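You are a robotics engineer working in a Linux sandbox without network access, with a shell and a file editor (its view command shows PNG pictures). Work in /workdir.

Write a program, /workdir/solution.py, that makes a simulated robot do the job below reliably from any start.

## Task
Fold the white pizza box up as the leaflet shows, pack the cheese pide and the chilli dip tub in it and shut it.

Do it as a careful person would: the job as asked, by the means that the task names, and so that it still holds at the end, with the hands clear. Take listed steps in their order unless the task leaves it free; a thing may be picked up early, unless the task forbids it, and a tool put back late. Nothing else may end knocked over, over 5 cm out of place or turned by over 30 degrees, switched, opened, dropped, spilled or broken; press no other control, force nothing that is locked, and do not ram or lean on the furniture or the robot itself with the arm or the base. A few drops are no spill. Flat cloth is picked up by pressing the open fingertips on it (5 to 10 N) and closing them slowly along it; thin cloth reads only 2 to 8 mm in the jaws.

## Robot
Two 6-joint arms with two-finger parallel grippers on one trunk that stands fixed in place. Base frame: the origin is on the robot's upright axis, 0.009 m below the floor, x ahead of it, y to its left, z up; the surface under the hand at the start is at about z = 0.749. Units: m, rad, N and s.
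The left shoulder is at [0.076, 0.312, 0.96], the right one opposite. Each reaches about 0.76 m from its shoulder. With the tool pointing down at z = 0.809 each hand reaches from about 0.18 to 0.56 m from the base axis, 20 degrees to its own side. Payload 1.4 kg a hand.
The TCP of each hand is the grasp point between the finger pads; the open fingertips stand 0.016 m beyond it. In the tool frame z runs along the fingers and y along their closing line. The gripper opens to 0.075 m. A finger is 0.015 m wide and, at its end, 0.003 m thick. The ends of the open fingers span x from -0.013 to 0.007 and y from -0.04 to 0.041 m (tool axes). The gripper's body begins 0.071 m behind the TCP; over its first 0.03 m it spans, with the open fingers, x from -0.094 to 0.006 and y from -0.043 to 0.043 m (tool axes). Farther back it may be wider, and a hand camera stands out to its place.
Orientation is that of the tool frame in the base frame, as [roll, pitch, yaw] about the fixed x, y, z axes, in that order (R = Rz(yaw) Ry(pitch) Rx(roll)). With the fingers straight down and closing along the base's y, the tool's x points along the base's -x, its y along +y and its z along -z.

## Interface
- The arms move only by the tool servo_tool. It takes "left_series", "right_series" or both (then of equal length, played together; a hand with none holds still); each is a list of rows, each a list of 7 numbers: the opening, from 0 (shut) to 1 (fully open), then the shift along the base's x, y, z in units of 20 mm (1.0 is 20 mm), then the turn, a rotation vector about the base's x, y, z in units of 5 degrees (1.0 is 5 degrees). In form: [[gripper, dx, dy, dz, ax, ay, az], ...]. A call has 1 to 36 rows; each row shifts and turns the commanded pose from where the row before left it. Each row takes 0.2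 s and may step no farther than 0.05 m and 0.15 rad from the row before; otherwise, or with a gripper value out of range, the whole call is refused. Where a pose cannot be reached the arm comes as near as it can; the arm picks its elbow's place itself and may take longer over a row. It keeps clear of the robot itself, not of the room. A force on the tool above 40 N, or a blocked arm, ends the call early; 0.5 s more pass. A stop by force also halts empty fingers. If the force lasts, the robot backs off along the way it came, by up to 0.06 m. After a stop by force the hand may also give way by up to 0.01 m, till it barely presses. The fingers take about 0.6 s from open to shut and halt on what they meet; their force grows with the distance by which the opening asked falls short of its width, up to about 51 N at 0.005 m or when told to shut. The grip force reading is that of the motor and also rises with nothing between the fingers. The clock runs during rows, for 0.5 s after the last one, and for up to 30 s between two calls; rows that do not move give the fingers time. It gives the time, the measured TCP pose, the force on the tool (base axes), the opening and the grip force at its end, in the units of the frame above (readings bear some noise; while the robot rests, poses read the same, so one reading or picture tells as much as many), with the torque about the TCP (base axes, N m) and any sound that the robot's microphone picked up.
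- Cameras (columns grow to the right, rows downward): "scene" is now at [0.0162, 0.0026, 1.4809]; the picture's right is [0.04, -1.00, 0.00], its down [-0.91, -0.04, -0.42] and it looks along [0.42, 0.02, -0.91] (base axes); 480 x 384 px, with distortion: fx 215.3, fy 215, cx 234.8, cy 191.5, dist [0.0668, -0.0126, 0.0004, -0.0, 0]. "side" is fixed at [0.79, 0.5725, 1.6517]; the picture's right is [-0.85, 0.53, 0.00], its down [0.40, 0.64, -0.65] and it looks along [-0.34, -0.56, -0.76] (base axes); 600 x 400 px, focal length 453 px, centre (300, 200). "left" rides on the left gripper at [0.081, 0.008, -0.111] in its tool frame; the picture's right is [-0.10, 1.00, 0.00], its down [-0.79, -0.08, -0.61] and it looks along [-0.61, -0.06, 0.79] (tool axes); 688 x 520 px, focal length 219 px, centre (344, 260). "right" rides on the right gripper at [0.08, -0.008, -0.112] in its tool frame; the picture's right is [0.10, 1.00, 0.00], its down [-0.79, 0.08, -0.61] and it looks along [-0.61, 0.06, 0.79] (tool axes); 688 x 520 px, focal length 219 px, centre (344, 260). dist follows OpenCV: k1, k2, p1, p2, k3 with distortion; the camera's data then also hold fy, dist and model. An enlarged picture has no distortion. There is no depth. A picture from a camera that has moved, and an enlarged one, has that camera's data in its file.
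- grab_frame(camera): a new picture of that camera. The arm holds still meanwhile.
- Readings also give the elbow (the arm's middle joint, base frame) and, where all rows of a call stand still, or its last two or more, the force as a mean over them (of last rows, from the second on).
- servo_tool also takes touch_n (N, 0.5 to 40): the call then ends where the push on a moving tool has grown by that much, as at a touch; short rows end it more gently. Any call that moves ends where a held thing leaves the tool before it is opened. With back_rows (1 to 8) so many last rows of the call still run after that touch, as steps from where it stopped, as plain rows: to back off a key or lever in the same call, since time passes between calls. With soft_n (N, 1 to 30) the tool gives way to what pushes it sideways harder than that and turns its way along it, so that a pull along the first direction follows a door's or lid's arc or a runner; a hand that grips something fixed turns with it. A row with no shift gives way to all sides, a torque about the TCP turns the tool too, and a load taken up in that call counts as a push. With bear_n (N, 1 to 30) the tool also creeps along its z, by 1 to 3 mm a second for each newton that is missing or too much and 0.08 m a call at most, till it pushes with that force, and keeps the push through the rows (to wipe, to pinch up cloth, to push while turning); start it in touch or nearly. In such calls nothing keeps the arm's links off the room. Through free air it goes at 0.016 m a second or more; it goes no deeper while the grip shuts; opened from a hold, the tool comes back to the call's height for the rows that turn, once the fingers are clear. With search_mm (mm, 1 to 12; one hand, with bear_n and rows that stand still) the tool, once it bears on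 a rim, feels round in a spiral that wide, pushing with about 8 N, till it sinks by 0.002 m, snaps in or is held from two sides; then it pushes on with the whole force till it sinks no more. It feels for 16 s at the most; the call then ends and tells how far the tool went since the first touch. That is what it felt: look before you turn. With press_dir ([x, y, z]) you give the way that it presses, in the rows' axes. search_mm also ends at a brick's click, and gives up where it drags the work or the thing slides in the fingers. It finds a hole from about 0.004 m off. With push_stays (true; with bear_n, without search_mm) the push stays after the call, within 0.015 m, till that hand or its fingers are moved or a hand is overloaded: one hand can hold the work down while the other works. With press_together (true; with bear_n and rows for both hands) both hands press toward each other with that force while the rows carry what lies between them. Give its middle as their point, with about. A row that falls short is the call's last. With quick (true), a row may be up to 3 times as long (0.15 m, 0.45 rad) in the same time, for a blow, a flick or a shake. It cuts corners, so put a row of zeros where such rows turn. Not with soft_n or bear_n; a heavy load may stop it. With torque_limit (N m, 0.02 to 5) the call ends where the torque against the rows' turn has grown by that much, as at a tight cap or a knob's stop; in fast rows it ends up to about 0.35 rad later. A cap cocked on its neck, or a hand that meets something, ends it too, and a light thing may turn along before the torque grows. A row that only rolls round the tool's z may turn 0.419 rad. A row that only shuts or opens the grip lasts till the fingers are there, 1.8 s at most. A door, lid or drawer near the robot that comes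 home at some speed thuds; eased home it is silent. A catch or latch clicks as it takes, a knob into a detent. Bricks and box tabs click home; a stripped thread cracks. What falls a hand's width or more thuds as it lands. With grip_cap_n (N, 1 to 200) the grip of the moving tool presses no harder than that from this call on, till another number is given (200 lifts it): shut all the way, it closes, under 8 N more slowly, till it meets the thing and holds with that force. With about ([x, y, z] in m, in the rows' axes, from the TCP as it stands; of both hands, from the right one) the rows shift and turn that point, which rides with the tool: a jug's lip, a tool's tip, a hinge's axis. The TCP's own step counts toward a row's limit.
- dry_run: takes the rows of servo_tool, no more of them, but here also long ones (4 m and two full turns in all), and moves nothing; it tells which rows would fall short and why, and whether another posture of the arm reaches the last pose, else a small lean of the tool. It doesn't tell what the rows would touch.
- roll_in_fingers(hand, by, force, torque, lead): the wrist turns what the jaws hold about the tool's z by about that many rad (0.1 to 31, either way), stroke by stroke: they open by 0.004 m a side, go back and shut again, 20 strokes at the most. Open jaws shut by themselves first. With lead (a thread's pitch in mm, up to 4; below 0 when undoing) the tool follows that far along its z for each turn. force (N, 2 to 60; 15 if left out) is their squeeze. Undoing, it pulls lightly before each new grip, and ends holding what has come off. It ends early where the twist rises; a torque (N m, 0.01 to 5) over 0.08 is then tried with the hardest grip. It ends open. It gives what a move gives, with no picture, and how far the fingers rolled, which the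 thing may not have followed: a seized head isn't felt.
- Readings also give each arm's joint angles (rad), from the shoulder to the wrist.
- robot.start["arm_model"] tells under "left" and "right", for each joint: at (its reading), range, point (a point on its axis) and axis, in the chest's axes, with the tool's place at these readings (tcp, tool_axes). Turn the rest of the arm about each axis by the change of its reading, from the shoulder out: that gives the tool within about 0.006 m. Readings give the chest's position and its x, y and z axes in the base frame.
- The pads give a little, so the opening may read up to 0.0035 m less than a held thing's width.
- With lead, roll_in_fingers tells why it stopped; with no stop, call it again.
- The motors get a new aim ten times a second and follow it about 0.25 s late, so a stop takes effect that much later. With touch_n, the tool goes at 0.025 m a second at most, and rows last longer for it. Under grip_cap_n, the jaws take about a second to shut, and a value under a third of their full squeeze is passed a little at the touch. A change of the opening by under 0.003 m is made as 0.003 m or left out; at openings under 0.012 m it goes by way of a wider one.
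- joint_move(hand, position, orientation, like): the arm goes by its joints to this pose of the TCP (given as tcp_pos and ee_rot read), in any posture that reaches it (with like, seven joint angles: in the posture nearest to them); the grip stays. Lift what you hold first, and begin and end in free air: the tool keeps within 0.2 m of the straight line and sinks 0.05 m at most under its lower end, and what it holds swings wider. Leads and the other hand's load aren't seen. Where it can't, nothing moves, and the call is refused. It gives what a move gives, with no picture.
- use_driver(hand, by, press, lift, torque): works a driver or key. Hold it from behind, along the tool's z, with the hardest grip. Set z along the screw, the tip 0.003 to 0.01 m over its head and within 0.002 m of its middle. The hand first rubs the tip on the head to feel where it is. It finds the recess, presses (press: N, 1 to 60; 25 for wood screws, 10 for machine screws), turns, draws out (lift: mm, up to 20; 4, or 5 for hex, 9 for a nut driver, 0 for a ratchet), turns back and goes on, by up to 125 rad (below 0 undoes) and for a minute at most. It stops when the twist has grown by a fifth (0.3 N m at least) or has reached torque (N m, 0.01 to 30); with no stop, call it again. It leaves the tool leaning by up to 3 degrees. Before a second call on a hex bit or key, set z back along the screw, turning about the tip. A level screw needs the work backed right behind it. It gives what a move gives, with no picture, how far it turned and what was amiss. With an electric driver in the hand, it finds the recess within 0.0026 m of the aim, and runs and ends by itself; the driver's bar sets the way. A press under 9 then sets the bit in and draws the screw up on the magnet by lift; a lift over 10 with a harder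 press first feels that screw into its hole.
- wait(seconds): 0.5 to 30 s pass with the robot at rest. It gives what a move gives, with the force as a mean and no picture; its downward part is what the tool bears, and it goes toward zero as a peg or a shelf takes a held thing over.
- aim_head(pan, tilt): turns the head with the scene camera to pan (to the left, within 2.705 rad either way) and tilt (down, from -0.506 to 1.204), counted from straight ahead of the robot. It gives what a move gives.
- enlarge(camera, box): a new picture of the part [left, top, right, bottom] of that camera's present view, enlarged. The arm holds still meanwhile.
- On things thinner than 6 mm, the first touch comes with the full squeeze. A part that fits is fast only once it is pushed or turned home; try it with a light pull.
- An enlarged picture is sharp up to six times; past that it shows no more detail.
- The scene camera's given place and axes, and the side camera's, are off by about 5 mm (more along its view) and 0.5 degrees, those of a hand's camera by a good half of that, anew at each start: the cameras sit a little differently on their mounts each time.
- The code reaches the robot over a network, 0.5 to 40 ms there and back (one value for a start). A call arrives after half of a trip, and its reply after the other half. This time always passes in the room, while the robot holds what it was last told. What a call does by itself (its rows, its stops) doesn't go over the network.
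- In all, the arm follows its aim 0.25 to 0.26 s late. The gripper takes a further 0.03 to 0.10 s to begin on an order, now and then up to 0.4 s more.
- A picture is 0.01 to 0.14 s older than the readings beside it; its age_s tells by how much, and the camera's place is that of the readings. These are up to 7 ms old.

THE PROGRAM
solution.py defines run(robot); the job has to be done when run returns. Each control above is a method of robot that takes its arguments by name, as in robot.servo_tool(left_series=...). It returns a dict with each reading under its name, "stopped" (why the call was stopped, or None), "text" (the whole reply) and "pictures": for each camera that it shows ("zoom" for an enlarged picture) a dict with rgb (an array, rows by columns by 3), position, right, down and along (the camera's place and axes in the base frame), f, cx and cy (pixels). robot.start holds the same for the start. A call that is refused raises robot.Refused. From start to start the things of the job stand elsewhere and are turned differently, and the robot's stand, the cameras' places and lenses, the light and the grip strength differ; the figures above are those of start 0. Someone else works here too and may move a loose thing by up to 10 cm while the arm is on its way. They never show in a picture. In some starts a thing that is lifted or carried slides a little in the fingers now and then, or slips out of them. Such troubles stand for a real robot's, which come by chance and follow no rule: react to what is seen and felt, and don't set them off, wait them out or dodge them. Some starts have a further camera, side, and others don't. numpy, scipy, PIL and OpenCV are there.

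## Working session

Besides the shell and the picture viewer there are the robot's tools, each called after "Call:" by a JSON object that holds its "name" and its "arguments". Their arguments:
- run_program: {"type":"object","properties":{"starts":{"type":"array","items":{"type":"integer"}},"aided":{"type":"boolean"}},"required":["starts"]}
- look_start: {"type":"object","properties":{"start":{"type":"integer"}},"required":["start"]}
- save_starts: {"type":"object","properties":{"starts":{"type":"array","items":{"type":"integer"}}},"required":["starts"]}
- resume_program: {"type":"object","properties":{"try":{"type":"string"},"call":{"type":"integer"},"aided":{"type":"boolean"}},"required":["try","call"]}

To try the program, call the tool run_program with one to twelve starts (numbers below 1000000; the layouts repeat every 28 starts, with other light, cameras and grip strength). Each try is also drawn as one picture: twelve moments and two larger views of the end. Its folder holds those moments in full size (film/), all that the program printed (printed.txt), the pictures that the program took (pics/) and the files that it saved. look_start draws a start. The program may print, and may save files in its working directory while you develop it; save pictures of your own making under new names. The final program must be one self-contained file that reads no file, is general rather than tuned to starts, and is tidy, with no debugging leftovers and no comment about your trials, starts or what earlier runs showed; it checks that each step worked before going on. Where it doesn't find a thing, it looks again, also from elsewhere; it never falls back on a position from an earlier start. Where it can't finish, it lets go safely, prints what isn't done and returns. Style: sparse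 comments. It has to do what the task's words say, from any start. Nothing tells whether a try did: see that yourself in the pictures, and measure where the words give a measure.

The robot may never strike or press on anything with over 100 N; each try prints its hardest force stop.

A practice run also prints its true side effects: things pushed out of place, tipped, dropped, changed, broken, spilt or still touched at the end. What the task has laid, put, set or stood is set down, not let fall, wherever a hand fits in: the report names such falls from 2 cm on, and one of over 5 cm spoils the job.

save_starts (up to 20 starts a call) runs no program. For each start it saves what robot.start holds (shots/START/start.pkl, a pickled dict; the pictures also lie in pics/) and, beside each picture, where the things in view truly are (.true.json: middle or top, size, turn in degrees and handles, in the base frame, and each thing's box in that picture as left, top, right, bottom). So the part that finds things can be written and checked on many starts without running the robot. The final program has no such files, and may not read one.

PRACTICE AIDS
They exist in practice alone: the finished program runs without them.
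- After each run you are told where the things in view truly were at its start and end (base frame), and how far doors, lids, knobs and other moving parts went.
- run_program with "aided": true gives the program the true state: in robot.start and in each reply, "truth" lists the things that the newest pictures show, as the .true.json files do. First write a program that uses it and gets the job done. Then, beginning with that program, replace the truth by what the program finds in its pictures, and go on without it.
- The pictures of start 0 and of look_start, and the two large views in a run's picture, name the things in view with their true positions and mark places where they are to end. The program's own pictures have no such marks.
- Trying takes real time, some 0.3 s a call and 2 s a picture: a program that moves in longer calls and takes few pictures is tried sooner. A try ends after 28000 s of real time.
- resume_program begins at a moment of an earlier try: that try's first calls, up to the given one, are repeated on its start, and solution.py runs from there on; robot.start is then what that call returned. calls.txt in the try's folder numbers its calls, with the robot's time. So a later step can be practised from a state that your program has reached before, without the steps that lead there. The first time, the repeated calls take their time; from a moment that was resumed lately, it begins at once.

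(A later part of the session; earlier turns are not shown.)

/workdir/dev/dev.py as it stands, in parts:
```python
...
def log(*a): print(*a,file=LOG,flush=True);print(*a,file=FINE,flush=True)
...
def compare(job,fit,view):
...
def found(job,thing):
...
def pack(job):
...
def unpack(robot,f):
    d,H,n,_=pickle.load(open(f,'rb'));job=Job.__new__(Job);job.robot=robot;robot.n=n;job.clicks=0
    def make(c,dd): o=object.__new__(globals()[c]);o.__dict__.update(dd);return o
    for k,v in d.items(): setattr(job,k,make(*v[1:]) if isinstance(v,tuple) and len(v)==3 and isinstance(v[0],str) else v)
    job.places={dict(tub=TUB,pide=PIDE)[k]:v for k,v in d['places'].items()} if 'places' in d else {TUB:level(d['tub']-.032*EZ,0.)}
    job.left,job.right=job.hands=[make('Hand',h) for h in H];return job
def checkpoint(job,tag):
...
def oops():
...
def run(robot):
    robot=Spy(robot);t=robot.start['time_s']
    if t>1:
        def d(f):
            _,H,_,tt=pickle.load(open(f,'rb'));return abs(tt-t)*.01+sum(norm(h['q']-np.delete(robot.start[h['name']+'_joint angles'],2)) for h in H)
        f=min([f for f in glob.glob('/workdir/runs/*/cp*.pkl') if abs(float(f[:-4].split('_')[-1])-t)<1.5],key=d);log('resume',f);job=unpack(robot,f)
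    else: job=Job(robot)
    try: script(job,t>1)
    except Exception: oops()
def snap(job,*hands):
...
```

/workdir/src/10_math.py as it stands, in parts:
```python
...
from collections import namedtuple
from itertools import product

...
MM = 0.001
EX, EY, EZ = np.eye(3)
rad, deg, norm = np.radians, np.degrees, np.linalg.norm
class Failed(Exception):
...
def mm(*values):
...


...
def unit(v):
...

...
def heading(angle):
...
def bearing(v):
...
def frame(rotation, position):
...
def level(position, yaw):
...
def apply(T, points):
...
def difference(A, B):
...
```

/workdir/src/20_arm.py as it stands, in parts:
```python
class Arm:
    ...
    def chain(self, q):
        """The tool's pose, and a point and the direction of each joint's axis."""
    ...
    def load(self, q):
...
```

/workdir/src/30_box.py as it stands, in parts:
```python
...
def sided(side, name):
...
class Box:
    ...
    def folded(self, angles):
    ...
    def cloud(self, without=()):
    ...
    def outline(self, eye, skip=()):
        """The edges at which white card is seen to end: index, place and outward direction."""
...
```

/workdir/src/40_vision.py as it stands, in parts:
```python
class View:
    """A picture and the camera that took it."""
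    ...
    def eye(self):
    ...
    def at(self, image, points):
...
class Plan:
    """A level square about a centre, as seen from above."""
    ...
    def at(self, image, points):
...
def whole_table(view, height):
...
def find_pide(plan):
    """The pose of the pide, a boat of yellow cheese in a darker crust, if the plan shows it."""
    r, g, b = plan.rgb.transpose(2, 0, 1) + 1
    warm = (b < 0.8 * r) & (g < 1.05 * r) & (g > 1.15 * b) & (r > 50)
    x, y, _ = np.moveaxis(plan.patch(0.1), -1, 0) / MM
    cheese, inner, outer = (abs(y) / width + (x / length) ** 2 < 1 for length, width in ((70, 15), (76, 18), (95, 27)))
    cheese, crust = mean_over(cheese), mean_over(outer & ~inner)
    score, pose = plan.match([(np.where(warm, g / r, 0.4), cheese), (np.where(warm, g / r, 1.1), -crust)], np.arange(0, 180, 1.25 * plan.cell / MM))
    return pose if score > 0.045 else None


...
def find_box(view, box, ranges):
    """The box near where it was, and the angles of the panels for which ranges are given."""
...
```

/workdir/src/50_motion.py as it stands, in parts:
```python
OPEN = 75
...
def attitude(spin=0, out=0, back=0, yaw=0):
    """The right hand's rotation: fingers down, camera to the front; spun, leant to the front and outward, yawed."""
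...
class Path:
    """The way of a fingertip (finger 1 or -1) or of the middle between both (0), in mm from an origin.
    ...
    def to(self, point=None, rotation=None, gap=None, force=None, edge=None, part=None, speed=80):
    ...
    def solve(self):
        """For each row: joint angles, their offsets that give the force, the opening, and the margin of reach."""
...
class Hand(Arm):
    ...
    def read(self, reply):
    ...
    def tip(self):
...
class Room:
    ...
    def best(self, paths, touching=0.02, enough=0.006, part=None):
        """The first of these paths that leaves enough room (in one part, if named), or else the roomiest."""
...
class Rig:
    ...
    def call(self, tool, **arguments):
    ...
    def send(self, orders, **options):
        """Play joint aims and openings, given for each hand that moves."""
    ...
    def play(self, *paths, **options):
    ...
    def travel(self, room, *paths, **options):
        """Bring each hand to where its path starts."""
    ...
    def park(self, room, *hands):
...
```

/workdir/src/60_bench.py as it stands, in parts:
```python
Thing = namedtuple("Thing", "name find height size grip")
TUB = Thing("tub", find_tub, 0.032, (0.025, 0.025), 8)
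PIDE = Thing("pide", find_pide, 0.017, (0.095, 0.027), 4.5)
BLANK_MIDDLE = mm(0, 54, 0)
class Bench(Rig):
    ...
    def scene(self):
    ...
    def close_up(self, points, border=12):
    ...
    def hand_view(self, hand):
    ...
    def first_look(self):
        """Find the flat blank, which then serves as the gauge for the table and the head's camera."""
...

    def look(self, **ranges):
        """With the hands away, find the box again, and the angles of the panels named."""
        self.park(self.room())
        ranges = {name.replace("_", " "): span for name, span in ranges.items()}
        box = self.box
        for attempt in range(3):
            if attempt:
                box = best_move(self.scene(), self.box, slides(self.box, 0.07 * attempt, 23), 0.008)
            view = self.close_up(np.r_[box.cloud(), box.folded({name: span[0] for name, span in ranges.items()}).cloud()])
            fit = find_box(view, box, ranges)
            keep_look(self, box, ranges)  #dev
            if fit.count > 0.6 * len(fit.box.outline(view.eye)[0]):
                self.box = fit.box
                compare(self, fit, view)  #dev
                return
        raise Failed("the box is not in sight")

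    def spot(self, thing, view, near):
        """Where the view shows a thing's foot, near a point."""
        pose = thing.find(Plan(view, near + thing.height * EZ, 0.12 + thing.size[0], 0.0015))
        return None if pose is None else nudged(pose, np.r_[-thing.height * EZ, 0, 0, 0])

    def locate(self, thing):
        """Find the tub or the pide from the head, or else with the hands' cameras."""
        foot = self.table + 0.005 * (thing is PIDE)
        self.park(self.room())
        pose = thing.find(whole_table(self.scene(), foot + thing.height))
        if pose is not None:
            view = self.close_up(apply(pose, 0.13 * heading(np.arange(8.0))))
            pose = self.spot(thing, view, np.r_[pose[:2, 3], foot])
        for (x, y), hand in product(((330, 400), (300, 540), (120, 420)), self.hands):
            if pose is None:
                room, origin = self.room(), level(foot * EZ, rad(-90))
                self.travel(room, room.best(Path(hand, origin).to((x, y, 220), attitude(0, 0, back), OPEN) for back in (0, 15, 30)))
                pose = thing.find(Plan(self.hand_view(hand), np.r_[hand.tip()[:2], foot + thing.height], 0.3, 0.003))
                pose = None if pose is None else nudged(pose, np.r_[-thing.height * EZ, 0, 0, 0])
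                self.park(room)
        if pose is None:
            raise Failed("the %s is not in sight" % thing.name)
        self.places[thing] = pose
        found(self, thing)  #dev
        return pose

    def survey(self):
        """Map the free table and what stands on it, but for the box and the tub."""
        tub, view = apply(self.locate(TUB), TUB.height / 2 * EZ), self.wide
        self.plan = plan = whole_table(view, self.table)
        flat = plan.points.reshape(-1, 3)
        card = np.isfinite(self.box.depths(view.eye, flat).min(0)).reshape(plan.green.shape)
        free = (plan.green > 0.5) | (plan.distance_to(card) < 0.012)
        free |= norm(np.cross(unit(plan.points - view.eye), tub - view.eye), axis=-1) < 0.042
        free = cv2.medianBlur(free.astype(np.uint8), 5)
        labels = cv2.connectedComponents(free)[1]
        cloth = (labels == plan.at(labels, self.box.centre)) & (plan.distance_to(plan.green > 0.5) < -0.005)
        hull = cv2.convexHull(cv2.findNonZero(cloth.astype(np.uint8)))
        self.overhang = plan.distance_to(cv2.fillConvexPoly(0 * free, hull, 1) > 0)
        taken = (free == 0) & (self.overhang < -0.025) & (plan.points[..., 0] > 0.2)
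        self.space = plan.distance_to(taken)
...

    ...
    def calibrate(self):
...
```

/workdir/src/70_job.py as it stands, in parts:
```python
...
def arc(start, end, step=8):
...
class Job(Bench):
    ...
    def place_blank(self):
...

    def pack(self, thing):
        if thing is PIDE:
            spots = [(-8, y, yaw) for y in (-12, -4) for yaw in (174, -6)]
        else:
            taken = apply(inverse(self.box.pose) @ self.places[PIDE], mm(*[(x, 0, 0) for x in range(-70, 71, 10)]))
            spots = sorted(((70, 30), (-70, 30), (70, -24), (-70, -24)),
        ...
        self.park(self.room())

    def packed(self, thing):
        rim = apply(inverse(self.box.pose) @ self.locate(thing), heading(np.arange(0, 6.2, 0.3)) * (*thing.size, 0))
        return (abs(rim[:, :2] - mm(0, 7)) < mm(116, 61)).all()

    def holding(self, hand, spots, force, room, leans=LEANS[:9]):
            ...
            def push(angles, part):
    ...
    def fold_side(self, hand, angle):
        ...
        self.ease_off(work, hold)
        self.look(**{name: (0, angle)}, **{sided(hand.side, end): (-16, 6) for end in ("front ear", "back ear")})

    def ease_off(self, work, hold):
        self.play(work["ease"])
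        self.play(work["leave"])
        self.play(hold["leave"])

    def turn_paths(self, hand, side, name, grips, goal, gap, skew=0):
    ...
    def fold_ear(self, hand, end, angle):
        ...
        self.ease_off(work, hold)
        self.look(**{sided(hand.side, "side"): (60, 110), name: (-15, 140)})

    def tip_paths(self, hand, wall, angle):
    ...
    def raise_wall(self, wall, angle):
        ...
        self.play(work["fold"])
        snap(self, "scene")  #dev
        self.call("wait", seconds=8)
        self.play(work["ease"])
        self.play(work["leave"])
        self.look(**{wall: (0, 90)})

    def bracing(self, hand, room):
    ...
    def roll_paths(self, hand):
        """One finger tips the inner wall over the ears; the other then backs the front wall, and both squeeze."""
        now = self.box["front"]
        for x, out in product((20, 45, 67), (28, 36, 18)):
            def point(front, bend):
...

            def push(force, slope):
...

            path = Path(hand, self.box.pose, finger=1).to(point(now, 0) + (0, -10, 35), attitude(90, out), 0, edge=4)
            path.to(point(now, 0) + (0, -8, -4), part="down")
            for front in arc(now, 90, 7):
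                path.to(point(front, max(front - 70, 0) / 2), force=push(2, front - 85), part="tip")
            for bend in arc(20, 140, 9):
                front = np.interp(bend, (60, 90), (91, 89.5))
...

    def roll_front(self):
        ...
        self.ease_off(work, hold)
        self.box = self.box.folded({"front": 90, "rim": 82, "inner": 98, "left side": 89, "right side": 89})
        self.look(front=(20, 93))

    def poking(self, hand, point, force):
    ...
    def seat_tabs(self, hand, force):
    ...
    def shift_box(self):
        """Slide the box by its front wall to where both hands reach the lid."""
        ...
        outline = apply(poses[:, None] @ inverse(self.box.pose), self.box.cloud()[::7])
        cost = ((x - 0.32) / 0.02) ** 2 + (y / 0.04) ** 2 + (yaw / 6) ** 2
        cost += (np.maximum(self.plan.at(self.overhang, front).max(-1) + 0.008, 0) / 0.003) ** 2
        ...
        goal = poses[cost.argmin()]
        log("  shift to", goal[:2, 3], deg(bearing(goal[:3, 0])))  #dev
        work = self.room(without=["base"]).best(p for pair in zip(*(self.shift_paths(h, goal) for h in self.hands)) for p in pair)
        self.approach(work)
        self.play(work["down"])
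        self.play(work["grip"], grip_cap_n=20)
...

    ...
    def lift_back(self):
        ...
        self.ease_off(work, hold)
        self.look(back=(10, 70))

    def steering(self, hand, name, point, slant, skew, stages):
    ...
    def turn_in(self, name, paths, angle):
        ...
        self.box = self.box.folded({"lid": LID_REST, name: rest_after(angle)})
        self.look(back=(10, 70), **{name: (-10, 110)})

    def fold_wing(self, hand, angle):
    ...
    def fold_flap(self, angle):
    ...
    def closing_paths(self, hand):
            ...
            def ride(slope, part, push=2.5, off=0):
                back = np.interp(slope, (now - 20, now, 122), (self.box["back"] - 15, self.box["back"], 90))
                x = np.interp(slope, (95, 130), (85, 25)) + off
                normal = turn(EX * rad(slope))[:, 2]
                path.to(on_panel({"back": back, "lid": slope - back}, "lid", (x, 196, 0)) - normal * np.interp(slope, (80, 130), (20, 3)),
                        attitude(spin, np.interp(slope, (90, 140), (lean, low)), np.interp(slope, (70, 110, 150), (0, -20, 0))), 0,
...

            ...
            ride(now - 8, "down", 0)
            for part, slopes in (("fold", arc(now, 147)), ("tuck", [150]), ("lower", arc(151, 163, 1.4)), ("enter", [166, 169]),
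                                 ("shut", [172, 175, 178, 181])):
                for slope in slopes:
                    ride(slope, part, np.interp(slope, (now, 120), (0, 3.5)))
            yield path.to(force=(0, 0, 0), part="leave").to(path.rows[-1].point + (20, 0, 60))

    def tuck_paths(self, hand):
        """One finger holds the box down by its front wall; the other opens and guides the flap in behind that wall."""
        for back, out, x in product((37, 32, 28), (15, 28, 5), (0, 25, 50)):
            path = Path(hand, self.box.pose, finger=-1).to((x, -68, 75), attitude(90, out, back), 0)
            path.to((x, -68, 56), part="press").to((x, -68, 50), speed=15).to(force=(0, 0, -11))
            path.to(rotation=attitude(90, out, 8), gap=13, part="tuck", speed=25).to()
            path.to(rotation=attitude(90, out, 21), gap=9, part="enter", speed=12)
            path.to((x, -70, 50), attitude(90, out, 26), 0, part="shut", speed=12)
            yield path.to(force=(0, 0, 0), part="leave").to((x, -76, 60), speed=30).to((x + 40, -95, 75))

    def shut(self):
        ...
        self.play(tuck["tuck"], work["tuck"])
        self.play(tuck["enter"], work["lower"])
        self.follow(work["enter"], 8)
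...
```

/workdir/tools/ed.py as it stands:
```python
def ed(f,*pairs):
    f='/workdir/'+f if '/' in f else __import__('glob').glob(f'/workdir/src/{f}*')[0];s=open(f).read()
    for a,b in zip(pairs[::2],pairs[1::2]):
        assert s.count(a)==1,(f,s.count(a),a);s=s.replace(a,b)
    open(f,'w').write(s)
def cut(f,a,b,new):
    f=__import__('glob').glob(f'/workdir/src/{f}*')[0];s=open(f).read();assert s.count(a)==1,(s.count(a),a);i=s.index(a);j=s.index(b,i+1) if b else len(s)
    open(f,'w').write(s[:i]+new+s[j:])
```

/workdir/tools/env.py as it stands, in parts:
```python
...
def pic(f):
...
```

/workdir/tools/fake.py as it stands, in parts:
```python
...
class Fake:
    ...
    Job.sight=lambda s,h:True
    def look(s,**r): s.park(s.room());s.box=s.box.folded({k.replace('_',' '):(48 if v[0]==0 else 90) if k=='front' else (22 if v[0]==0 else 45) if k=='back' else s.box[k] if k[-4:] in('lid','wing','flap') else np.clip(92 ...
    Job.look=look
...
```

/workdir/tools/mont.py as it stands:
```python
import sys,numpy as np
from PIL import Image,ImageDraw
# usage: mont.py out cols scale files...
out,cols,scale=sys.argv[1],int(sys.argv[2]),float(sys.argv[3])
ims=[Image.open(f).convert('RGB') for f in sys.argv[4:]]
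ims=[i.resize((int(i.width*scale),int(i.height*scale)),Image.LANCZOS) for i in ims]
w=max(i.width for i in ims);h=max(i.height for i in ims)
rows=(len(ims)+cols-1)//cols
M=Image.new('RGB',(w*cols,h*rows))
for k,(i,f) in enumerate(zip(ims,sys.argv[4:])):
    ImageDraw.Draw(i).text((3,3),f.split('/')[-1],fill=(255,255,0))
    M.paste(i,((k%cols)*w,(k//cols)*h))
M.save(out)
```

Call:
{"name": "resume_program", "arguments": {"try": "043_start25", "call": 414, "aided": true}}

```text
start 25: the program ran to its end; ended at 1003 s after 58 calls; force stops 0; side effects: none; picture: runs/046_start25/film.png
truly, at the start (base frame, m): white pizza box middle [0.47, -0.112, 0.747], turned -96.0 degrees; cheese pide middle [0.39, 0.215, 0.763], turned -36.0 degrees; white pizza box inside top [0.471, -0.112, 0.749], turned -96.0 degrees; chilli dip tub middle [0.371, -0.325, 0.762], turned -95.0 degrees; white pizza box right front ear middle [0.359, -0.246, 0.747], turned to -0.0 degrees (shut 90.0, open 0.0); white pizza box left front ear middle [0.388, 0.041, 0.747], turned to -0.0 degrees (shut 90.0, open 0.0); white pizza box inner wall middle [0.325, -0.097, 0.747], turned to 0.0 degrees (shut 90.0, open 0.0); white pizza box right side middle [0.455, -0.256, 0.747], turned to 0.0 degrees (shut 90.0, open 0.0); white pizza box wall top middle [0.35, -0.1, 0.747], turned to -0.0 degrees (shut 90.0, open 0.0); white pizza box front wall middle [0.376, -0.103, 0.747], turned to -0.0 degrees (shut 90.0, open 0.0); white pizza box left side middle [0.484, 0.031, 0.747], turned to 0.0 degrees (shut 90.0, open 0.0); pide board middle [0.39, 0.215, 0.749], turned -124.0 degrees; white pizza box right back ear middle [0.548, -0.265, 0.747], turned to 0.0 degrees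 (shut 90.0, open 0.0); white pizza box back wall middle [0.563, -0.122, 0.747], turned to -0.0 degrees (shut 90.0, open 0.0); white pizza box left back ear middle [0.578, 0.021, 0.747], turned to 0.0 degrees (shut 90.0, open 0.0); white pizza box right lid wing middle [0.641, -0.265, 0.747], turned to 0.0 degrees (shut 90.0, open 0.0)
truly, at the end (base frame, m): white pizza box middle [0.353, -0.037, 0.747], turned -95.0 degrees; cheese pide middle [0.352, -0.03, 0.76], turned -99.0 degrees; white pizza box inside top [0.355, -0.037, 0.749], turned -95.0 degrees; chilli dip tub middle [0.379, -0.107, 0.765], turned -101.0 degrees; pide board middle [0.39, 0.215, 0.749], turned -124.0 degrees; white pizza box right lid wing middle [0.346, -0.154, 0.781], turned to 89.5 degrees (shut 90.0, open 0.0); white pizza box right side middle [0.342, -0.158, 0.77], turned to 90.0 degrees (shut 90.0, open 0.0)
truly, parts that move: white pizza box right front ear turns from 90 (shut) to 0 (open) degrees: -0 at the start, -0 to -0 on the way, -0 at the end; white pizza box left front ear turns from 90 (shut) to 0 (open) degrees: -0 at the start, -0 to 89.6 on the way, 89.6 at the end; white pizza box inner wall turns from 90 (shut) to 0 (open) degrees: 0 at the start, 0 to 92.7 on the way, 90.6 at the end; white pizza box right side turns from 90 (shut) to 0 (open) degrees: 0 at the start, 0 to 90 on the way, 90 at the end; white pizza box wall top turns from 90 (shut) to 0 (open) degrees: -0 at the start, -0 to 88.5 on the way, 88.5 at the end; white pizza box front wall turns from 90 (shut) to 0 (open) degrees: -0 at the start, -0 to 89.4 on the way, 89.3 at the end; white pizza box left side turns from 90 (shut) to 0 (open) degrees: 0 at the start, 0 to 89.2 on the way,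 89.1 at the end; white pizza box right back ear turns from 90 (shut) to 0 (open) degrees: 0 at the start, 0 to 92 on the way, 89.3 at the end
```

```bash
cd /workdir && tools/fine 'plan|down|grip' | uniq
```

```text
resume /workdir/runs/043_start25/cp414_904.pkl
 found pide [386. 212.] 142 [-4. -3.] -36.0 0
 found pide [386. 215.] 142 [-4. 0.] -36.0 0
 l.lift (386 212 763) e(-1 0 -7) F(0 0 4) g48 
 l.carry (350 -30 809) e(1 0 -5) F(0 0 2) g48 
 l.lower (350 -31 752) e(1 -1 1) F(0 0 0) g48 
 l.leave (350 -28 818) e(1 1 -7) F(0 0 2) 
 found pide [416. 173.] 171 [ 63. 203.] -99.0 0
packed False
 found tub [ 406. -378.] 0 [-4. -2.] -96.0 0
 found tub [ 406. -376.] 0 [-4. 0.] -96.0 0
 r.lift (403 -376 768) e(-2 1 -5) F(-1 0 3) g46 
 r.carry (376 -109 821) e(0 1 -1) F(0 0 0) g46 
 r.lower (377 -108 762) e(1 2 4) F(1 0 -2) g46 
 r.leave (375 -110 821) e(-1 0 -4) F(0 0 2) 
 found tub [ 378. -108.] 0 [-2. -1.] -101.0 0
packed True
 look 445 229/293 [352. -38.] -95 [-2. -1.] front=90/89? rim=82/86? inner=98/93? back=34/35? lid=17/16? flap=78/75? RS=89/90 RF=91 RB=93/92? RW=90/90 LS=89/89? LF=89 LB=9
== CP 445 packed t 959 real 63
 sight left 198 1.3
 r.fold (26 4 91) e(1 -4 -3) F(0 -1 -2) back=91 lid=60
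 l.tuck (21 -64 51) e(-4 4 1) F(0 0 -11) r.tuck (21 11 92) e(-4 6 2) F(0 -2 -3) back=85 lid=64 flap=108
 l.enter (20 -64 52) e(-5 4 2) F(0 -1 -10) r.lower (18 12 87) e(-7 15 13) F(-1 -2 -7) back=88 flap=100
 0 r.enter (18 11 86) e(-7 16 16) F(-2 -1 -8) 
 0 r.enter (17 12 86) e(-8 16 16) F(-2 -2 -11) 
 0 r.enter (17 11 86) e(-8 15 16) F(-2 -2 -12) 
 r.enter (17 11 86) e(-8 16 20) F(-2 -2 -12) 
 l.shut (20 -65 52) e(-5 5 2) F(0 -2 -9) r.enter (22 3 67) e(-3 8 1) F(1 -2 -4) back=91 lid=77 flap=97
 0 r.shut (25 -3 58) e(0 4 -4) F(2 -1 -1) lid=84 flap=95
 1 r.shut (25 -3 57) e(0 4 -1) F(0 0 -1) lid=84 flap=95
 2 r.shut (25 -3 53) e(0 4 -1) F(0 0 -1) lid=87 flap=93
 3 r.shut (25 -3 50) e(0 5 1) F(-1 0 -2) lid=89 flap=91
 r.shut (25 -3 50) e(0 5 1) F(-1 0 -2) lid=89 flap=91
 r.leave (43 -9 105) e(-2 -1 -4) F(3 0 2) back=87 RB=89
 l.leave (63 -93 72) e(-2 2 -3) F(1 -2 3) 
 look 472 153/235 [359. -37.] -95 [6. 0.] front=90/89? rim=82/88? inner=98/91? back=90/87? lid=90/88? flap=90/90? RS=89/90 RF=91 RB=93/89? RW=90/90 LS=89/89? LF=89/90? LB
```

```bash
cd /workdir && d=runs/046_start25; python3 tools/mont.py pics/m.png 3 0.6 $(ls $d/pics/*_zoom.png | sed -n '2p;5p;$p') $(ls $d/pics/*_left.png | tail -2)
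```

```text
(no output)
```

View /workdir/pics/m.png

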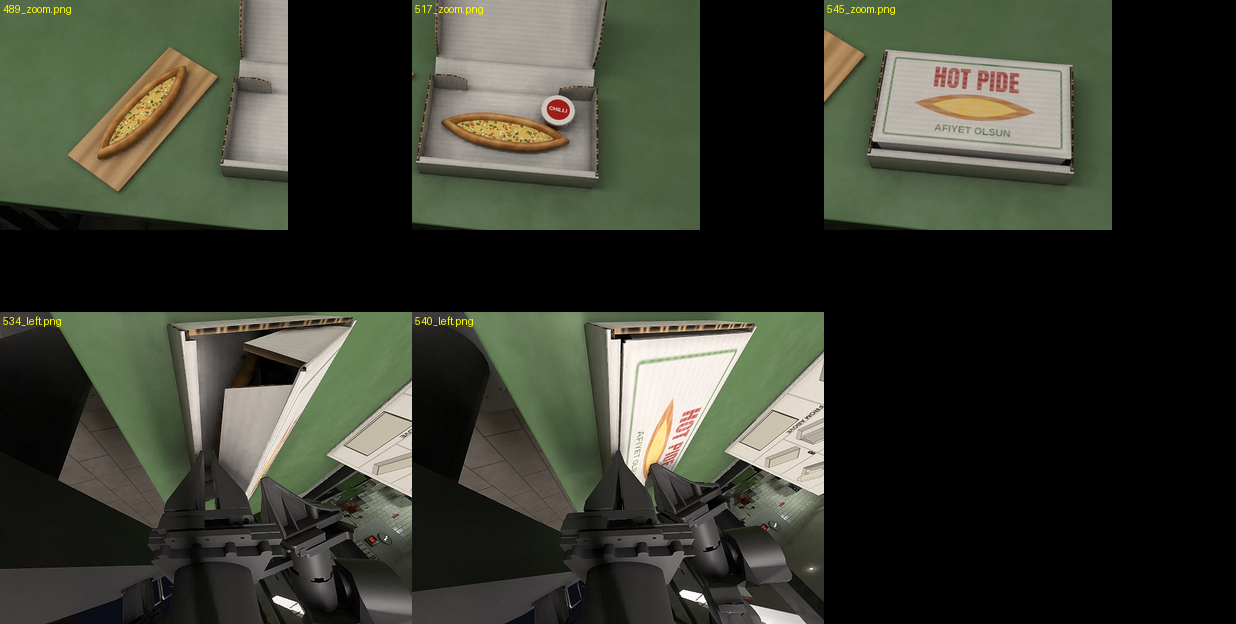

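```bash
cd /workdir && ls runs/046_start25/pics/*.png | xargs -n1 basename | tr '\n' ' '; tail -5 tools/env.py; cat > /tmp/p.py <<'E'
exec(open('/workdir/tools/env.py').read())
d=pickle.load(open(glob.glob('runs/046_start25/cp445*')[0],'rb'))[0]
m=Plan.match
def mm_(s,*a): r=m(s,*a);print(round(r[0],3),r[1][:2,3],end=' | ');return r
Plan.match=mm_
for f in sorted(glob.glob('runs/046_start25/pics/*.png')):
    if 'right' in f: continue
    v=View(pic(f),d['correction'] if 'left' not in f else np.eye(4),d['gains']);print(f[-13:-4],end=' ');find_pide(whole_table(v,d['table']+.022));print(v.at(v.rgb,np.array([[.352,-.03,.767],[.33,-.027,.767]])).round().ravel())
E
python3 /tmp/p.py
```

```text
487_zoom.png 488_scene.png 489_zoom.png 492_left.png 501_scene.png 502_zoom.png 503_scene.png 504_zoom.png 507_right.png 516_scene.png 517_zoom.png 518_zoom.png 521_left.png 534_left.png 540_left.png 545_zoom.png     os.makedirs('/tmp/fk',exist_ok=True);f=os.path.abspath(glob.glob(f)[0]);os.chdir('/tmp/fk');exec(open('/workdir/dev/dev.py').read(),globals());os.chdir('/workdir')
    class R:
        def grab_frame(s,camera): return {'pictures':{camera:s.p}}
        def enlarge(s,camera,box): return {'pictures':{'zoom':s.p}}
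    return unpack(R(),f)
/487_zoom 0.053 [0.41 0.2 ] | [194. 192. 191. 193. 192. 190.]
488_scene 0.105 [0.39 0.21] | [223. 223. 226. 221. 221. 223.]
/489_zoom 0.149 [0.39 0.21] | [0. 0. 0. 0. 0. 0.]
/492_left 0.119 [0.39 0.22] | [235. 232. 234. 227. 223. 224.]
501_scene 0.063 [ 0.35 -0.03] | [221. 196. 122. 183. 146.  94.]
/502_zoom 0.132 [ 0.35 -0.03] | [195. 168. 102. 176. 130.  85.]
503_scene 0.063 [ 0.35 -0.03] | [221. 195. 121. 183. 147.  95.]
/504_zoom -0.065 [-0.31  0.71] | [0. 0. 0. 0. 0. 0.]
516_scene 0.067 [ 0.35 -0.03] | [221. 196. 121. 183. 147.  94.]
/517_zoom 0.132 [ 0.35 -0.03] | [203. 176. 107. 174. 129.  84.]
/518_zoom 0.135 [ 0.35 -0.03] | [201. 171. 101. 171. 126.  82.]
/521_left 0.18 [ 0.35 -0.04] | [247. 230. 147. 141.  99.  58.]
/534_left -0.065 [-0.31  0.71] | [170. 167. 165. 158. 156. 155.]
/540_left -0.003 [ 0.38 -0.09] | [251. 249. 252. 246. 243. 245.]
/545_zoom -0.065 [-0.31  0.71] | [175. 133.  95. 193. 191. 189.]
```

```bash
cd /workdir && ls runs/030_start25; for r in 025 029 030 038; do f=$(ls runs/${r}_*/*.py 2>/dev/null| head -1); [ -n "$f" ] && sed -n '/^def script/,$p' $f; done; grep -h -E "fold|look" runs/030_start25/log.txt | tail -4 | cut -c1-200
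```

```text
calls.txt
cp295_603.pkl
cp318_646.pkl
cp354_688.pkl
cp366_718.pkl
film
film.png
fine.txt
log.txt
pics
printed.txt
solution.py
def script(job,resumed):
    job.fold_side(job.left,148)
    job.fold_side(job.right,148)
    checkpoint(job,'sides')
    job.fold_ear(job.right,'front',150)
    job.fold_ear(job.right,'back',170)
    job.fold_ear(job.left,'front',160)
    job.fold_ear(job.left,'back',160)
    checkpoint(job,'ears')
def script(job,resumed):
    job.box=job.box.folded({'right front ear':89})
    job.crease_rim()
    checkpoint(job,'creased')
    job.roll_front()
    checkpoint(job,'rolled')
    job.raise_wall('back',55)
    checkpoint(job,'back')
def script(job,resumed):
    job.box=job.box.folded({'right front ear':89})
    job.raise_wall('front',92)
    checkpoint(job,'front')
    job.crease_rim()
    checkpoint(job,'creased')
    job.roll_front()
    checkpoint(job,'rolled')
    job.raise_wall('back',55)
    checkpoint(job,'back')
def script(job,resumed):
    job.roll_front()
    assert job.box["front"]>80
    job.box=job.box.folded({"front":90})
    job.seat_tabs(job.right,24)
    checkpoint(job,'rolled')
    job.raise_wall('back',60)
    job.shift_box()
    checkpoint(job,'back')
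    job.fold_wing(job.right)
    checkpoint(job,'wing')
     l.fold (44 -61 21) e(-1 3 2) F(0 -1 0)  rim=5 inner=59 box+[32 -9  0 -8  0]
   look 354 274/376 [424. -80.] -98 [-4. -1.] front=95/20 rim=90/5 inner=90/56 RS=84/84 RF=92/89 RB=92/92 LS=78/79 LF=90/90 LB=89/89
     r.fold (35 41 162) e(-88 105 64) F(7 -6 -22) 
   look 366 276/378 [425. -80.] -98 [-3. -1.] front=95/20 rim=90/5 inner=90/56 RS=84/84 RF=92/89 RB=92/92 LS=78/79 LF=90/90 LB=89/89
```

```bash
cd /workdir && python3 - <<'E'
exec(open('tools/ed.py').read())
ed('40','score > 0.045 else None','score > (0.08 if plan.cell < 0.002 else 0.025) else None')
cut('60','    def spot(','    def survey(','''    def spot(self, thing, view, near):
        """The pose of a thing's foot, if the view shows it near a point."""
        foot = np.r_[near[:2], self.table + thing.foot]
        pose = thing.find(Plan(view, foot + thing.height * EZ, 0.12 + thing.size[0], 0.0015))
        return None if pose is None else pose @ level(-thing.height * EZ, 0.0)

    def search(self, thing):
        """Sightings of a thing: from the head, and then from the hands, held over the table."""
        top = self.table + thing.foot + thing.height
        plan = whole_table(self.scene(), top)
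        for _ in range(4):
            guess = thing.find(plan)
            if guess is not None:
                yield self.spot(thing, self.close_up(apply(guess, 0.13 * heading(np.arange(8.0)))), guess[:3, 3])
                plan.rgb[norm(plan.points - guess[:3, 3], axis=-1) < 0.015] = 0
        for (x, y), hand in product(((330, 380), (300, 520), (100, 400)), self.hands):
            room, origin = self.room(), level(top * EZ, rad(-90))
            self.travel(room, room.best(Path(hand, origin).to((x, y, 210), attitude(0, 0, back), OPEN) for back in (0, 15, 30)))
            view, below = self.hand_view(hand), hand.tip()
            self.park(room)
            yield self.spot(thing, view, below)

    def locate(self, thing):
        self.park(self.room())
        for pose in self.search(thing):
            if pose is not None:
                self.places[thing] = pose
                found(self, thing)  #dev
                return pose
        raise Failed("the %s is not in sight" % thing.name)

''')
ed('60','"name find height size grip"','"name find foot height size grip"','find_tub, 0.032','find_tub, 0.0, 0.032','find_pide, 0.017','find_pide, 0.005, 0.017',
'''    def look(self, **ranges):
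        """With the hands away, find the box again, and the angles of the panels named."""
        self.park(self.room())
        ranges = {name.replace("_", " "): span for name, span in ranges.items()}
''','''    def look(self, **ranges):
        """With the hands away, find the box again, and the angles of the panels named."""
        self.park(self.room())
''','''                compare(self, fit, view)  #dev
                return
''','''                compare(self, fit, view)  #dev
                return self.box
''')
ed('70','''        self.look(**{name: (0, angle)}, **{sided(hand.side, end): (-16, 6) for end in ("front ear", "back ear")})
''','','''        self.look(**{sided(hand.side, "side"): (60, 110), name: (-15, 140)})
''','','''        snap(self, "scene")  #dev
''','','''        self.look(**{wall: (0, 90)})
''','','''        self.box = self.box.folded({"front": 90, "rim": 82, "inner": 98, "left side": 89, "right side": 89})
        self.look(front=(20, 93))
''','''        self.box = self.box.folded({"front": 90, "rim": 82, "inner": 98})
        for hand, force in ((self.right, 24), (self.left, 26), (self.right, 30)):
            if self.clicks < 2 and self.look(front=(20, 93))["front"] > 75:
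                self.seat_tabs(hand, force)
''','''        self.play(work["leave"])
        self.look()
''','''        self.play(work["leave"])
''','''        self.look(back=(10, 70))
''','''        self.box = self.box.folded({"back": 45})
''','''        self.look(back=(10, 70), **{name: (-10, 110)})
''','',
'''        now = self.box["front"]
        for x, out''','''        now, bent = self.box["front"], self.box["rim"] + self.box["inner"]
        for x, out''',
'''.to(point(now, 0) + (0, -10, 35), attitude(90, out), 0, edge=4)
            path.to(point(now, 0) + (0, -8, -4), part="down")
            for front in arc(now, 90, 7):
                path.to(point(front, max(front - 70, 0) / 2), force=push(2, front - 85), part="tip")
            for bend in arc(20, 140, 9):''','''.to(point(now, bent) + (0, -10, 35), attitude(90, out), 0, edge=4)
            path.to(point(now, bent) + (0, -8, 0.12 * bent - 4), part="down")
            for front in arc(now, 90, 7):
                path.to(point(front, bent + max(front - 70, 0) / 2), force=push(2, front + bent - 85), part="tip")
            for bend in arc(bent + 20, 140, 9):''',
'cost = ((x - 0.32) / 0.02) ** 2','cost = ((x - 0.36) / 0.02) ** 2',
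'''        log("  shift to", goal[:2, 3], deg(bearing(goal[:3, 0])))  #dev
''','''        log("  shift to", goal[:2, 3], deg(bearing(goal[:3, 0])))  #dev
        if (abs(difference(goal, self.box.pose)[[0, 1, 5]]) < (0.012, 0.02, 0.09)).all():
            return
''',
'(x, 196, 0)','(x, np.interp(slope, (95, 130), (205, 226)), 0)','np.interp(slope, (95, 130), (85, 25))','np.interp(slope, (95, 130), (85, 45))',
'(0, 3.5))','(0, 2.6))',
'''("tuck", [150]), ("lower", arc(151, 163, 1.4)), ("enter", [166, 169]),
                                 ("shut", [172, 175, 178, 181])):
                for slope in slopes:
                    ride(slope, part, np.interp(slope, (now, 120), (0, 2.6)))
''','''("tuck", [153]), ("lower", arc(157, 163, 1)), ("enter", [166, 168]),
                                 ("shut", [172, 176, 180])):
                for slope in slopes:
                    ride(slope, part, np.interp(slope, (now, 120), (0, 2.6)))
            ride(183, "shut", 9)
''',
'''(15, 28, 5), (0, 25, 50)):
            path = Path(hand, self.box.pose, finger=-1).to((x, -68, 75), attitude(90, out, back), 0)
            path.to((x, -68, 56), part="press").to((x, -68, 50), speed=15).to(force=(0, 0, -11))
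            path.to(rotation=attitude(90, out, 8), gap=13, part="tuck", speed=25).to()
            path.to(rotation=attitude(90, out, 21), gap=9, part="enter", speed=12)
            path.to((x, -70, 50), attitude(90, out, 26), 0, part="shut", speed=12)
''','''(15, 24, 6), (0, 25, 50)):
            path = Path(hand, self.box.pose, finger=-1).to((x, -69, 75), attitude(90, out, back), 0, edge=6)
            path.to((x, -69, 55), part="press").to((x, -69, 49), speed=15).to(force=(0, 0, -11))
            path.to(rotation=attitude(90, out, 9), gap=12, part="tuck", speed=25).to()
            for lean, tilt in ((out + 22, 10), (out, 12), (out + 22, 14), (out, 17)):
                path.to(rotation=attitude(90, lean, tilt), part="lower", speed=40)
            path.to(rotation=attitude(90, out + 22, 22), gap=9, part="enter", speed=40)
            path.to((x, -70, 49), attitude(90, out, 26), 0, part="shut", speed=40)
''')
cut('70','        self.play(tuck["enter"], work["lower"])',None,'''        self.play(tuck["lower"], work["lower"])
        self.play(tuck["enter"], work["enter"])
        self.play(tuck["shut"])
        self.play(work["shut"])
        self.call("wait", seconds=8)
        self.play(work["leave"])
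        self.play(tuck["leave"])
''')
open('src/80_run.py','w').write('''

class Packer(Job):
    """Takes the steps in their order, checks each one, and tries it again if need be."""

    def recover(self):
        """Take the push off, let go, and draw both hands back."""
        orders = {}
        for hand in self.hands:
            T = hand.chain(hand.q)[0]
            steps = np.outer([0, 0, 0, 0, 0.02, 0.04, 0.06], unit(EZ - T[:3, 2])) * (norm(hand.aim - hand.home) > 0.1)
            aims = np.clip(hand.solve(frame(T[:3, :3], T[:3, 3] + steps))[0], *(hand.limits + [0.03, -0.03]).T)
            orders[hand] = (aims, np.full(len(aims), min(hand.gap + 0.02, MM * OPEN)))
        for move in (lambda: self.send(orders), lambda: self.park(self.room(), self.left), lambda: self.park(self.room())):
            with suppress(Failed, self.robot.Refused):
                move()

    def achieve(self, task, action, check=lambda attempt: True, tries=3):
        self.task = task
        for attempt in range(tries):
            try:
                action(attempt)
                if check(attempt):
                    checkpoint(self, task)  #dev
                    return
                log("AGAIN", task)  #dev
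            except (Failed, self.robot.Refused) as trouble:
                oops()  #dev
                print("Trouble (%s): %s" % (task, trouble))
                self.recover()
                with suppress(Failed, self.robot.Refused):
                    self.box and self.look() and check(attempt)
        raise Failed("it did not work in %d tries" % tries)

    def fold(self, name, action, least, **ranges):
        self.achieve("fold the " + name, action, lambda attempt: self.look(**ranges)[name] > least - 4 * attempt)

    def rolled(self, attempt):
        if self.clicks:
            self.box = self.box.folded({"front": 90, "rim": 90, "inner": 90, "left side": 89, "right side": 89})
        if self.look(front=(20, 93))["front"] > 75:
            self.box = self.box.folded({"front": 90})
            return True
        self.box = self.box.folded({"rim": 45, "inner": 45})
        for _ in range(2):
            self.look(inner=(-45, 70), front=(15, 75))
        return False

    def stays_shut(self, attempt):
        self.box = self.box.folded({"back": 50, "lid": 50})
        self.park(self.room())
        self.scene()
        view = self.close_up(self.box.cloud())
        shut = self.box.folded({"back": 90, "lid": 90, "flap": 90})
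        self.box = max((shut, self.box), key=lambda box: find_box(view, box, {}).count / len(box.outline(view.eye)[0]))
        if self.box is shut:
            return self.look(lid=(60, 93))["lid"] > 84
        self.look(back=(30, 70), lid=(20, 70), flap=(0, 100))
        return False

    def shut_again(self, attempt):
        if self.box["flap"] < 60:
            self.fold_flap(130)
        self.shut()

    def work(self):
        self.achieve("find the flat box", lambda _: self.first_look())
        self.achieve("find the box with the hands", lambda _: self.calibrate())
        self.achieve("lay the box ready", lambda _: self.place_blank())
        for hand in (self.right, self.left):
            side, front, back = (sided(hand.side, name) for name in ("side", "front ear", "back ear"))
            self.fold(side, lambda n: self.fold_side(hand, 148 + 3 * n), 80, **{side: (0, 120), front: (-16, 6), back: (-16, 6)})
        for hand, (end, least) in product((self.right, self.left), (("front", 80), ("back", 85))):
            side, ear = sided(hand.side, "side"), sided(hand.side, end + " ear")
            self.fold(ear, lambda n: self.fold_ear(hand, end, 154 + 5 * n), least, **{side: (60, 110), ear: (-15, 140)})
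        self.fold("front", lambda _: self.raise_wall("front", 92), 30, front=(0, 90))
        self.achieve("roll the front wall over the ears", lambda _: self.roll_front(), self.rolled)
        self.fold("back", lambda n: self.raise_wall("back", 60 + 5 * n), 15, back=(0, 90))
        self.achieve("move the box within reach", lambda _: self.shift_box())
        self.fold("back", lambda _: self.lift_back(), 36, back=(5, 70))
        for hand in (self.right, self.left):
            wing = sided(hand.side, "wing")
            self.fold(wing, lambda n: self.fold_wing(hand, 152 + 3 * n), 82, back=(10, 70), **{wing: (-10, 110)})
        self.fold("flap", lambda _: self.fold_flap(130), 62, back=(10, 70), flap=(-10, 110))
        for thing in (PIDE, TUB):
            self.achieve("pack the " + thing.name, lambda _: self.pack(thing), lambda _: self.packed(thing), tries=5)
        self.achieve("shut the box", self.shut_again, self.stays_shut)
''')
ed('10','from itertools','from contextlib import suppress\nfrom itertools')
ed('70','''    def pack(self, thing):
''','''    def pack(self, thing):
        self.look()
        self.locate(thing)
''')
E
tools/build <<'E'
def script(job,resumed):
    job.achieve("shut the box", job.shut_again, job.stays_shut,1)
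E
sed -i 's/Job.__new__(Job)/Packer.__new__(Packer)/; s/job=Job(robot)/job=Packer(robot)/' dev/dev.py; tools/rebuild; tools/fk 25 runs/046_start25/cp445*
```

```text
 plan right 17 #0 plan left 10 #11 ERROR TypeError("'NoneType' object is not subscriptable") [('achieve', 1633), ('stays_shut', 1667)] 
```

```bash
cd /workdir && python3 - <<'E'
exec(open('tools/ed.py').read())
cut('80','    def achieve(','    def fold(','''    def achieve(self, task, action, check=None, tries=3):
        self.task = task
        for attempt in range(tries):
            try:
                action(attempt)
                done = True
            except (Failed, self.robot.Refused) as trouble:
                oops()  #dev
                print("Trouble (%s): %s" % (task, trouble))
                done = False
                self.recover()
            if check and check(attempt) or not check and done:
                checkpoint(self, task)  #dev
                return
            if self.box and not check:
                self.look()
            log("AGAIN", task)  #dev
        raise Failed("it did not work in %d tries" % tries)

''')
ed('80','lambda _: self.pack(thing), lambda _: self.packed(thing), tries=5)','lambda _: self.pack(thing), tries=5)')
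ed('70','''        self.park(self.room())

    def packed(self, thing):
''','','''        return (abs(rim[:, :2] - mm(0, 7)) < mm(116, 61)).all()
''','''        if (abs(rim[:, :2] - mm(0, 7)) > mm(116, 61)).any():
            raise Failed("the %s does not lie inside the box" % thing.name)
''')
ed('tools/fake.py',"for k,v in r.items()})","for k,v in r.items()});return s.box")
E
tools/rebuild
```

```text
(no output)
```

Call:
{"name": "resume_program", "arguments": {"try": "046_start25", "call": 445, "aided": true}}

```text
start 25: the program ran to its end; ended at 1008 s after 21 calls; force stops 0; side effects: none; picture: runs/047_start25/film.png
truly, at the start (base frame, m): white pizza box middle [0.47, -0.112, 0.747], turned -96.0 degrees; cheese pide middle [0.39, 0.215, 0.763], turned -36.0 degrees; white pizza box inside top [0.471, -0.112, 0.749], turned -96.0 degrees; chilli dip tub middle [0.371, -0.325, 0.762], turned -95.0 degrees; white pizza box right front ear middle [0.359, -0.246, 0.747], turned to -0.0 degrees (shut 90.0, open 0.0); white pizza box left front ear middle [0.388, 0.041, 0.747], turned to -0.0 degrees (shut 90.0, open 0.0); white pizza box inner wall middle [0.325, -0.097, 0.747], turned to 0.0 degrees (shut 90.0, open 0.0); white pizza box right side middle [0.455, -0.256, 0.747], turned to 0.0 degrees (shut 90.0, open 0.0); white pizza box wall top middle [0.35, -0.1, 0.747], turned to -0.0 degrees (shut 90.0, open 0.0); white pizza box front wall middle [0.376, -0.103, 0.747], turned to -0.0 degrees (shut 90.0, open 0.0); white pizza box left side middle [0.484, 0.031, 0.747], turned to 0.0 degrees (shut 90.0, open 0.0); pide board middle [0.39, 0.215, 0.749], turned -124.0 degrees; white pizza box right back ear middle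 [0.548, -0.265, 0.747], turned to 0.0 degrees (shut 90.0, open 0.0); white pizza box back wall middle [0.563, -0.122, 0.747], turned to -0.0 degrees (shut 90.0, open 0.0); white pizza box left back ear middle [0.578, 0.021, 0.747], turned to 0.0 degrees (shut 90.0, open 0.0); white pizza box right lid wing middle [0.641, -0.265, 0.747], turned to 0.0 degrees (shut 90.0, open 0.0)
truly, at the end (base frame, m): white pizza box middle [0.353, -0.037, 0.747], turned -96.0 degrees; cheese pide middle [0.352, -0.03, 0.76], turned -100.0 degrees; white pizza box inside top [0.355, -0.037, 0.749], turned -96.0 degrees; chilli dip tub middle [0.378, -0.107, 0.765], turned -102.0 degrees; pide board middle [0.39, 0.215, 0.749], turned -124.0 degrees; white pizza box right side middle [0.34, -0.158, 0.77], turned to 90.0 degrees (shut 90.0, open 0.0); white pizza box right lid wing middle [0.345, -0.154, 0.776], turned to 89.3 degrees (shut 90.0, open 0.0)
truly, parts that move: white pizza box right front ear turns from 90 (shut) to 0 (open) degrees: -0 at the start, -0 to -0 on the way, -0 at the end; white pizza box left front ear turns from 90 (shut) to 0 (open) degrees: -0 at the start, -0 to 89.6 on the way, 89.6 at the end; white pizza box inner wall turns from 90 (shut) to 0 (open) degrees: 0 at the start, 0 to 92.7 on the way, 92.2 at the end; white pizza box right side turns from 90 (shut) to 0 (open) degrees: 0 at the start, 0 to 90 on the way, 90 at the end; white pizza box wall top turns from 90 (shut) to 0 (open) degrees: -0 at the start, -0 to 86.9 on the way, 86.9 at the end; white pizza box front wall turns from 90 (shut) to 0 (open) degrees: -0 at the start, -0 to 89.4 on the way, 89.4 at the end; white pizza box left side turns from 90 (shut) to 0 (open) degrees: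 0 at the start, 0 to 89.5 on the way, 89.5 at the end; white pizza box right back ear turns from 90 (shut) to 0 (open) degrees: 0 at the start, 0 to 92 on the way, 89.4 at the end
```

```bash
cd /workdir && tools/fine 'plan|grip' | uniq
```

```text
resume /workdir/runs/046_start25/cp445_959.pkl
 sight left 253 1.6
 r.down (85 190 63) e(0 0 -4) F(0 0 0) l.press (45 -67 50) e(-5 2 1) F(0 -1 -10) 
 r.fold (47 -23 106) e(2 -5 -4) F(0 0 -1) back=91 lid=60
 l.tuck (46 -66 49) e(-4 3 0) F(0 0 -11) r.tuck (41 -14 106) e(-4 10 5) F(0 -2 -4) back=85 lid=64 flap=105
 l.lower (45 -69 50) e(-5 0 1) F(1 0 -10) r.lower (42 -22 90) e(-3 10 7) F(-2 -1 -5) lid=74 RB=89
 l.enter (46 -67 50) e(-4 2 1) F(2 -1 -8) g7 r.enter (43 -27 78) e(-2 8 4) F(-1 -1 -4) lid=79 flap=99
 l.shut (45 -68 50) e(-5 2 1) F(1 -1 -9) flap=91
 r.shut (48 -37 44) e(3 2 -1) F(-1 1 -9) back=90 lid=92 flap=88
 r.leave (65 -39 101) e(0 -1 -4) F(2 0 2) 
 l.leave (87 -92 72) e(-3 3 -3) F(1 -2 4) back=87
ERROR Failed('the box is not in sight') [('achieve', 1637), ('stays_shut', 1667), ('look', 920)]
```

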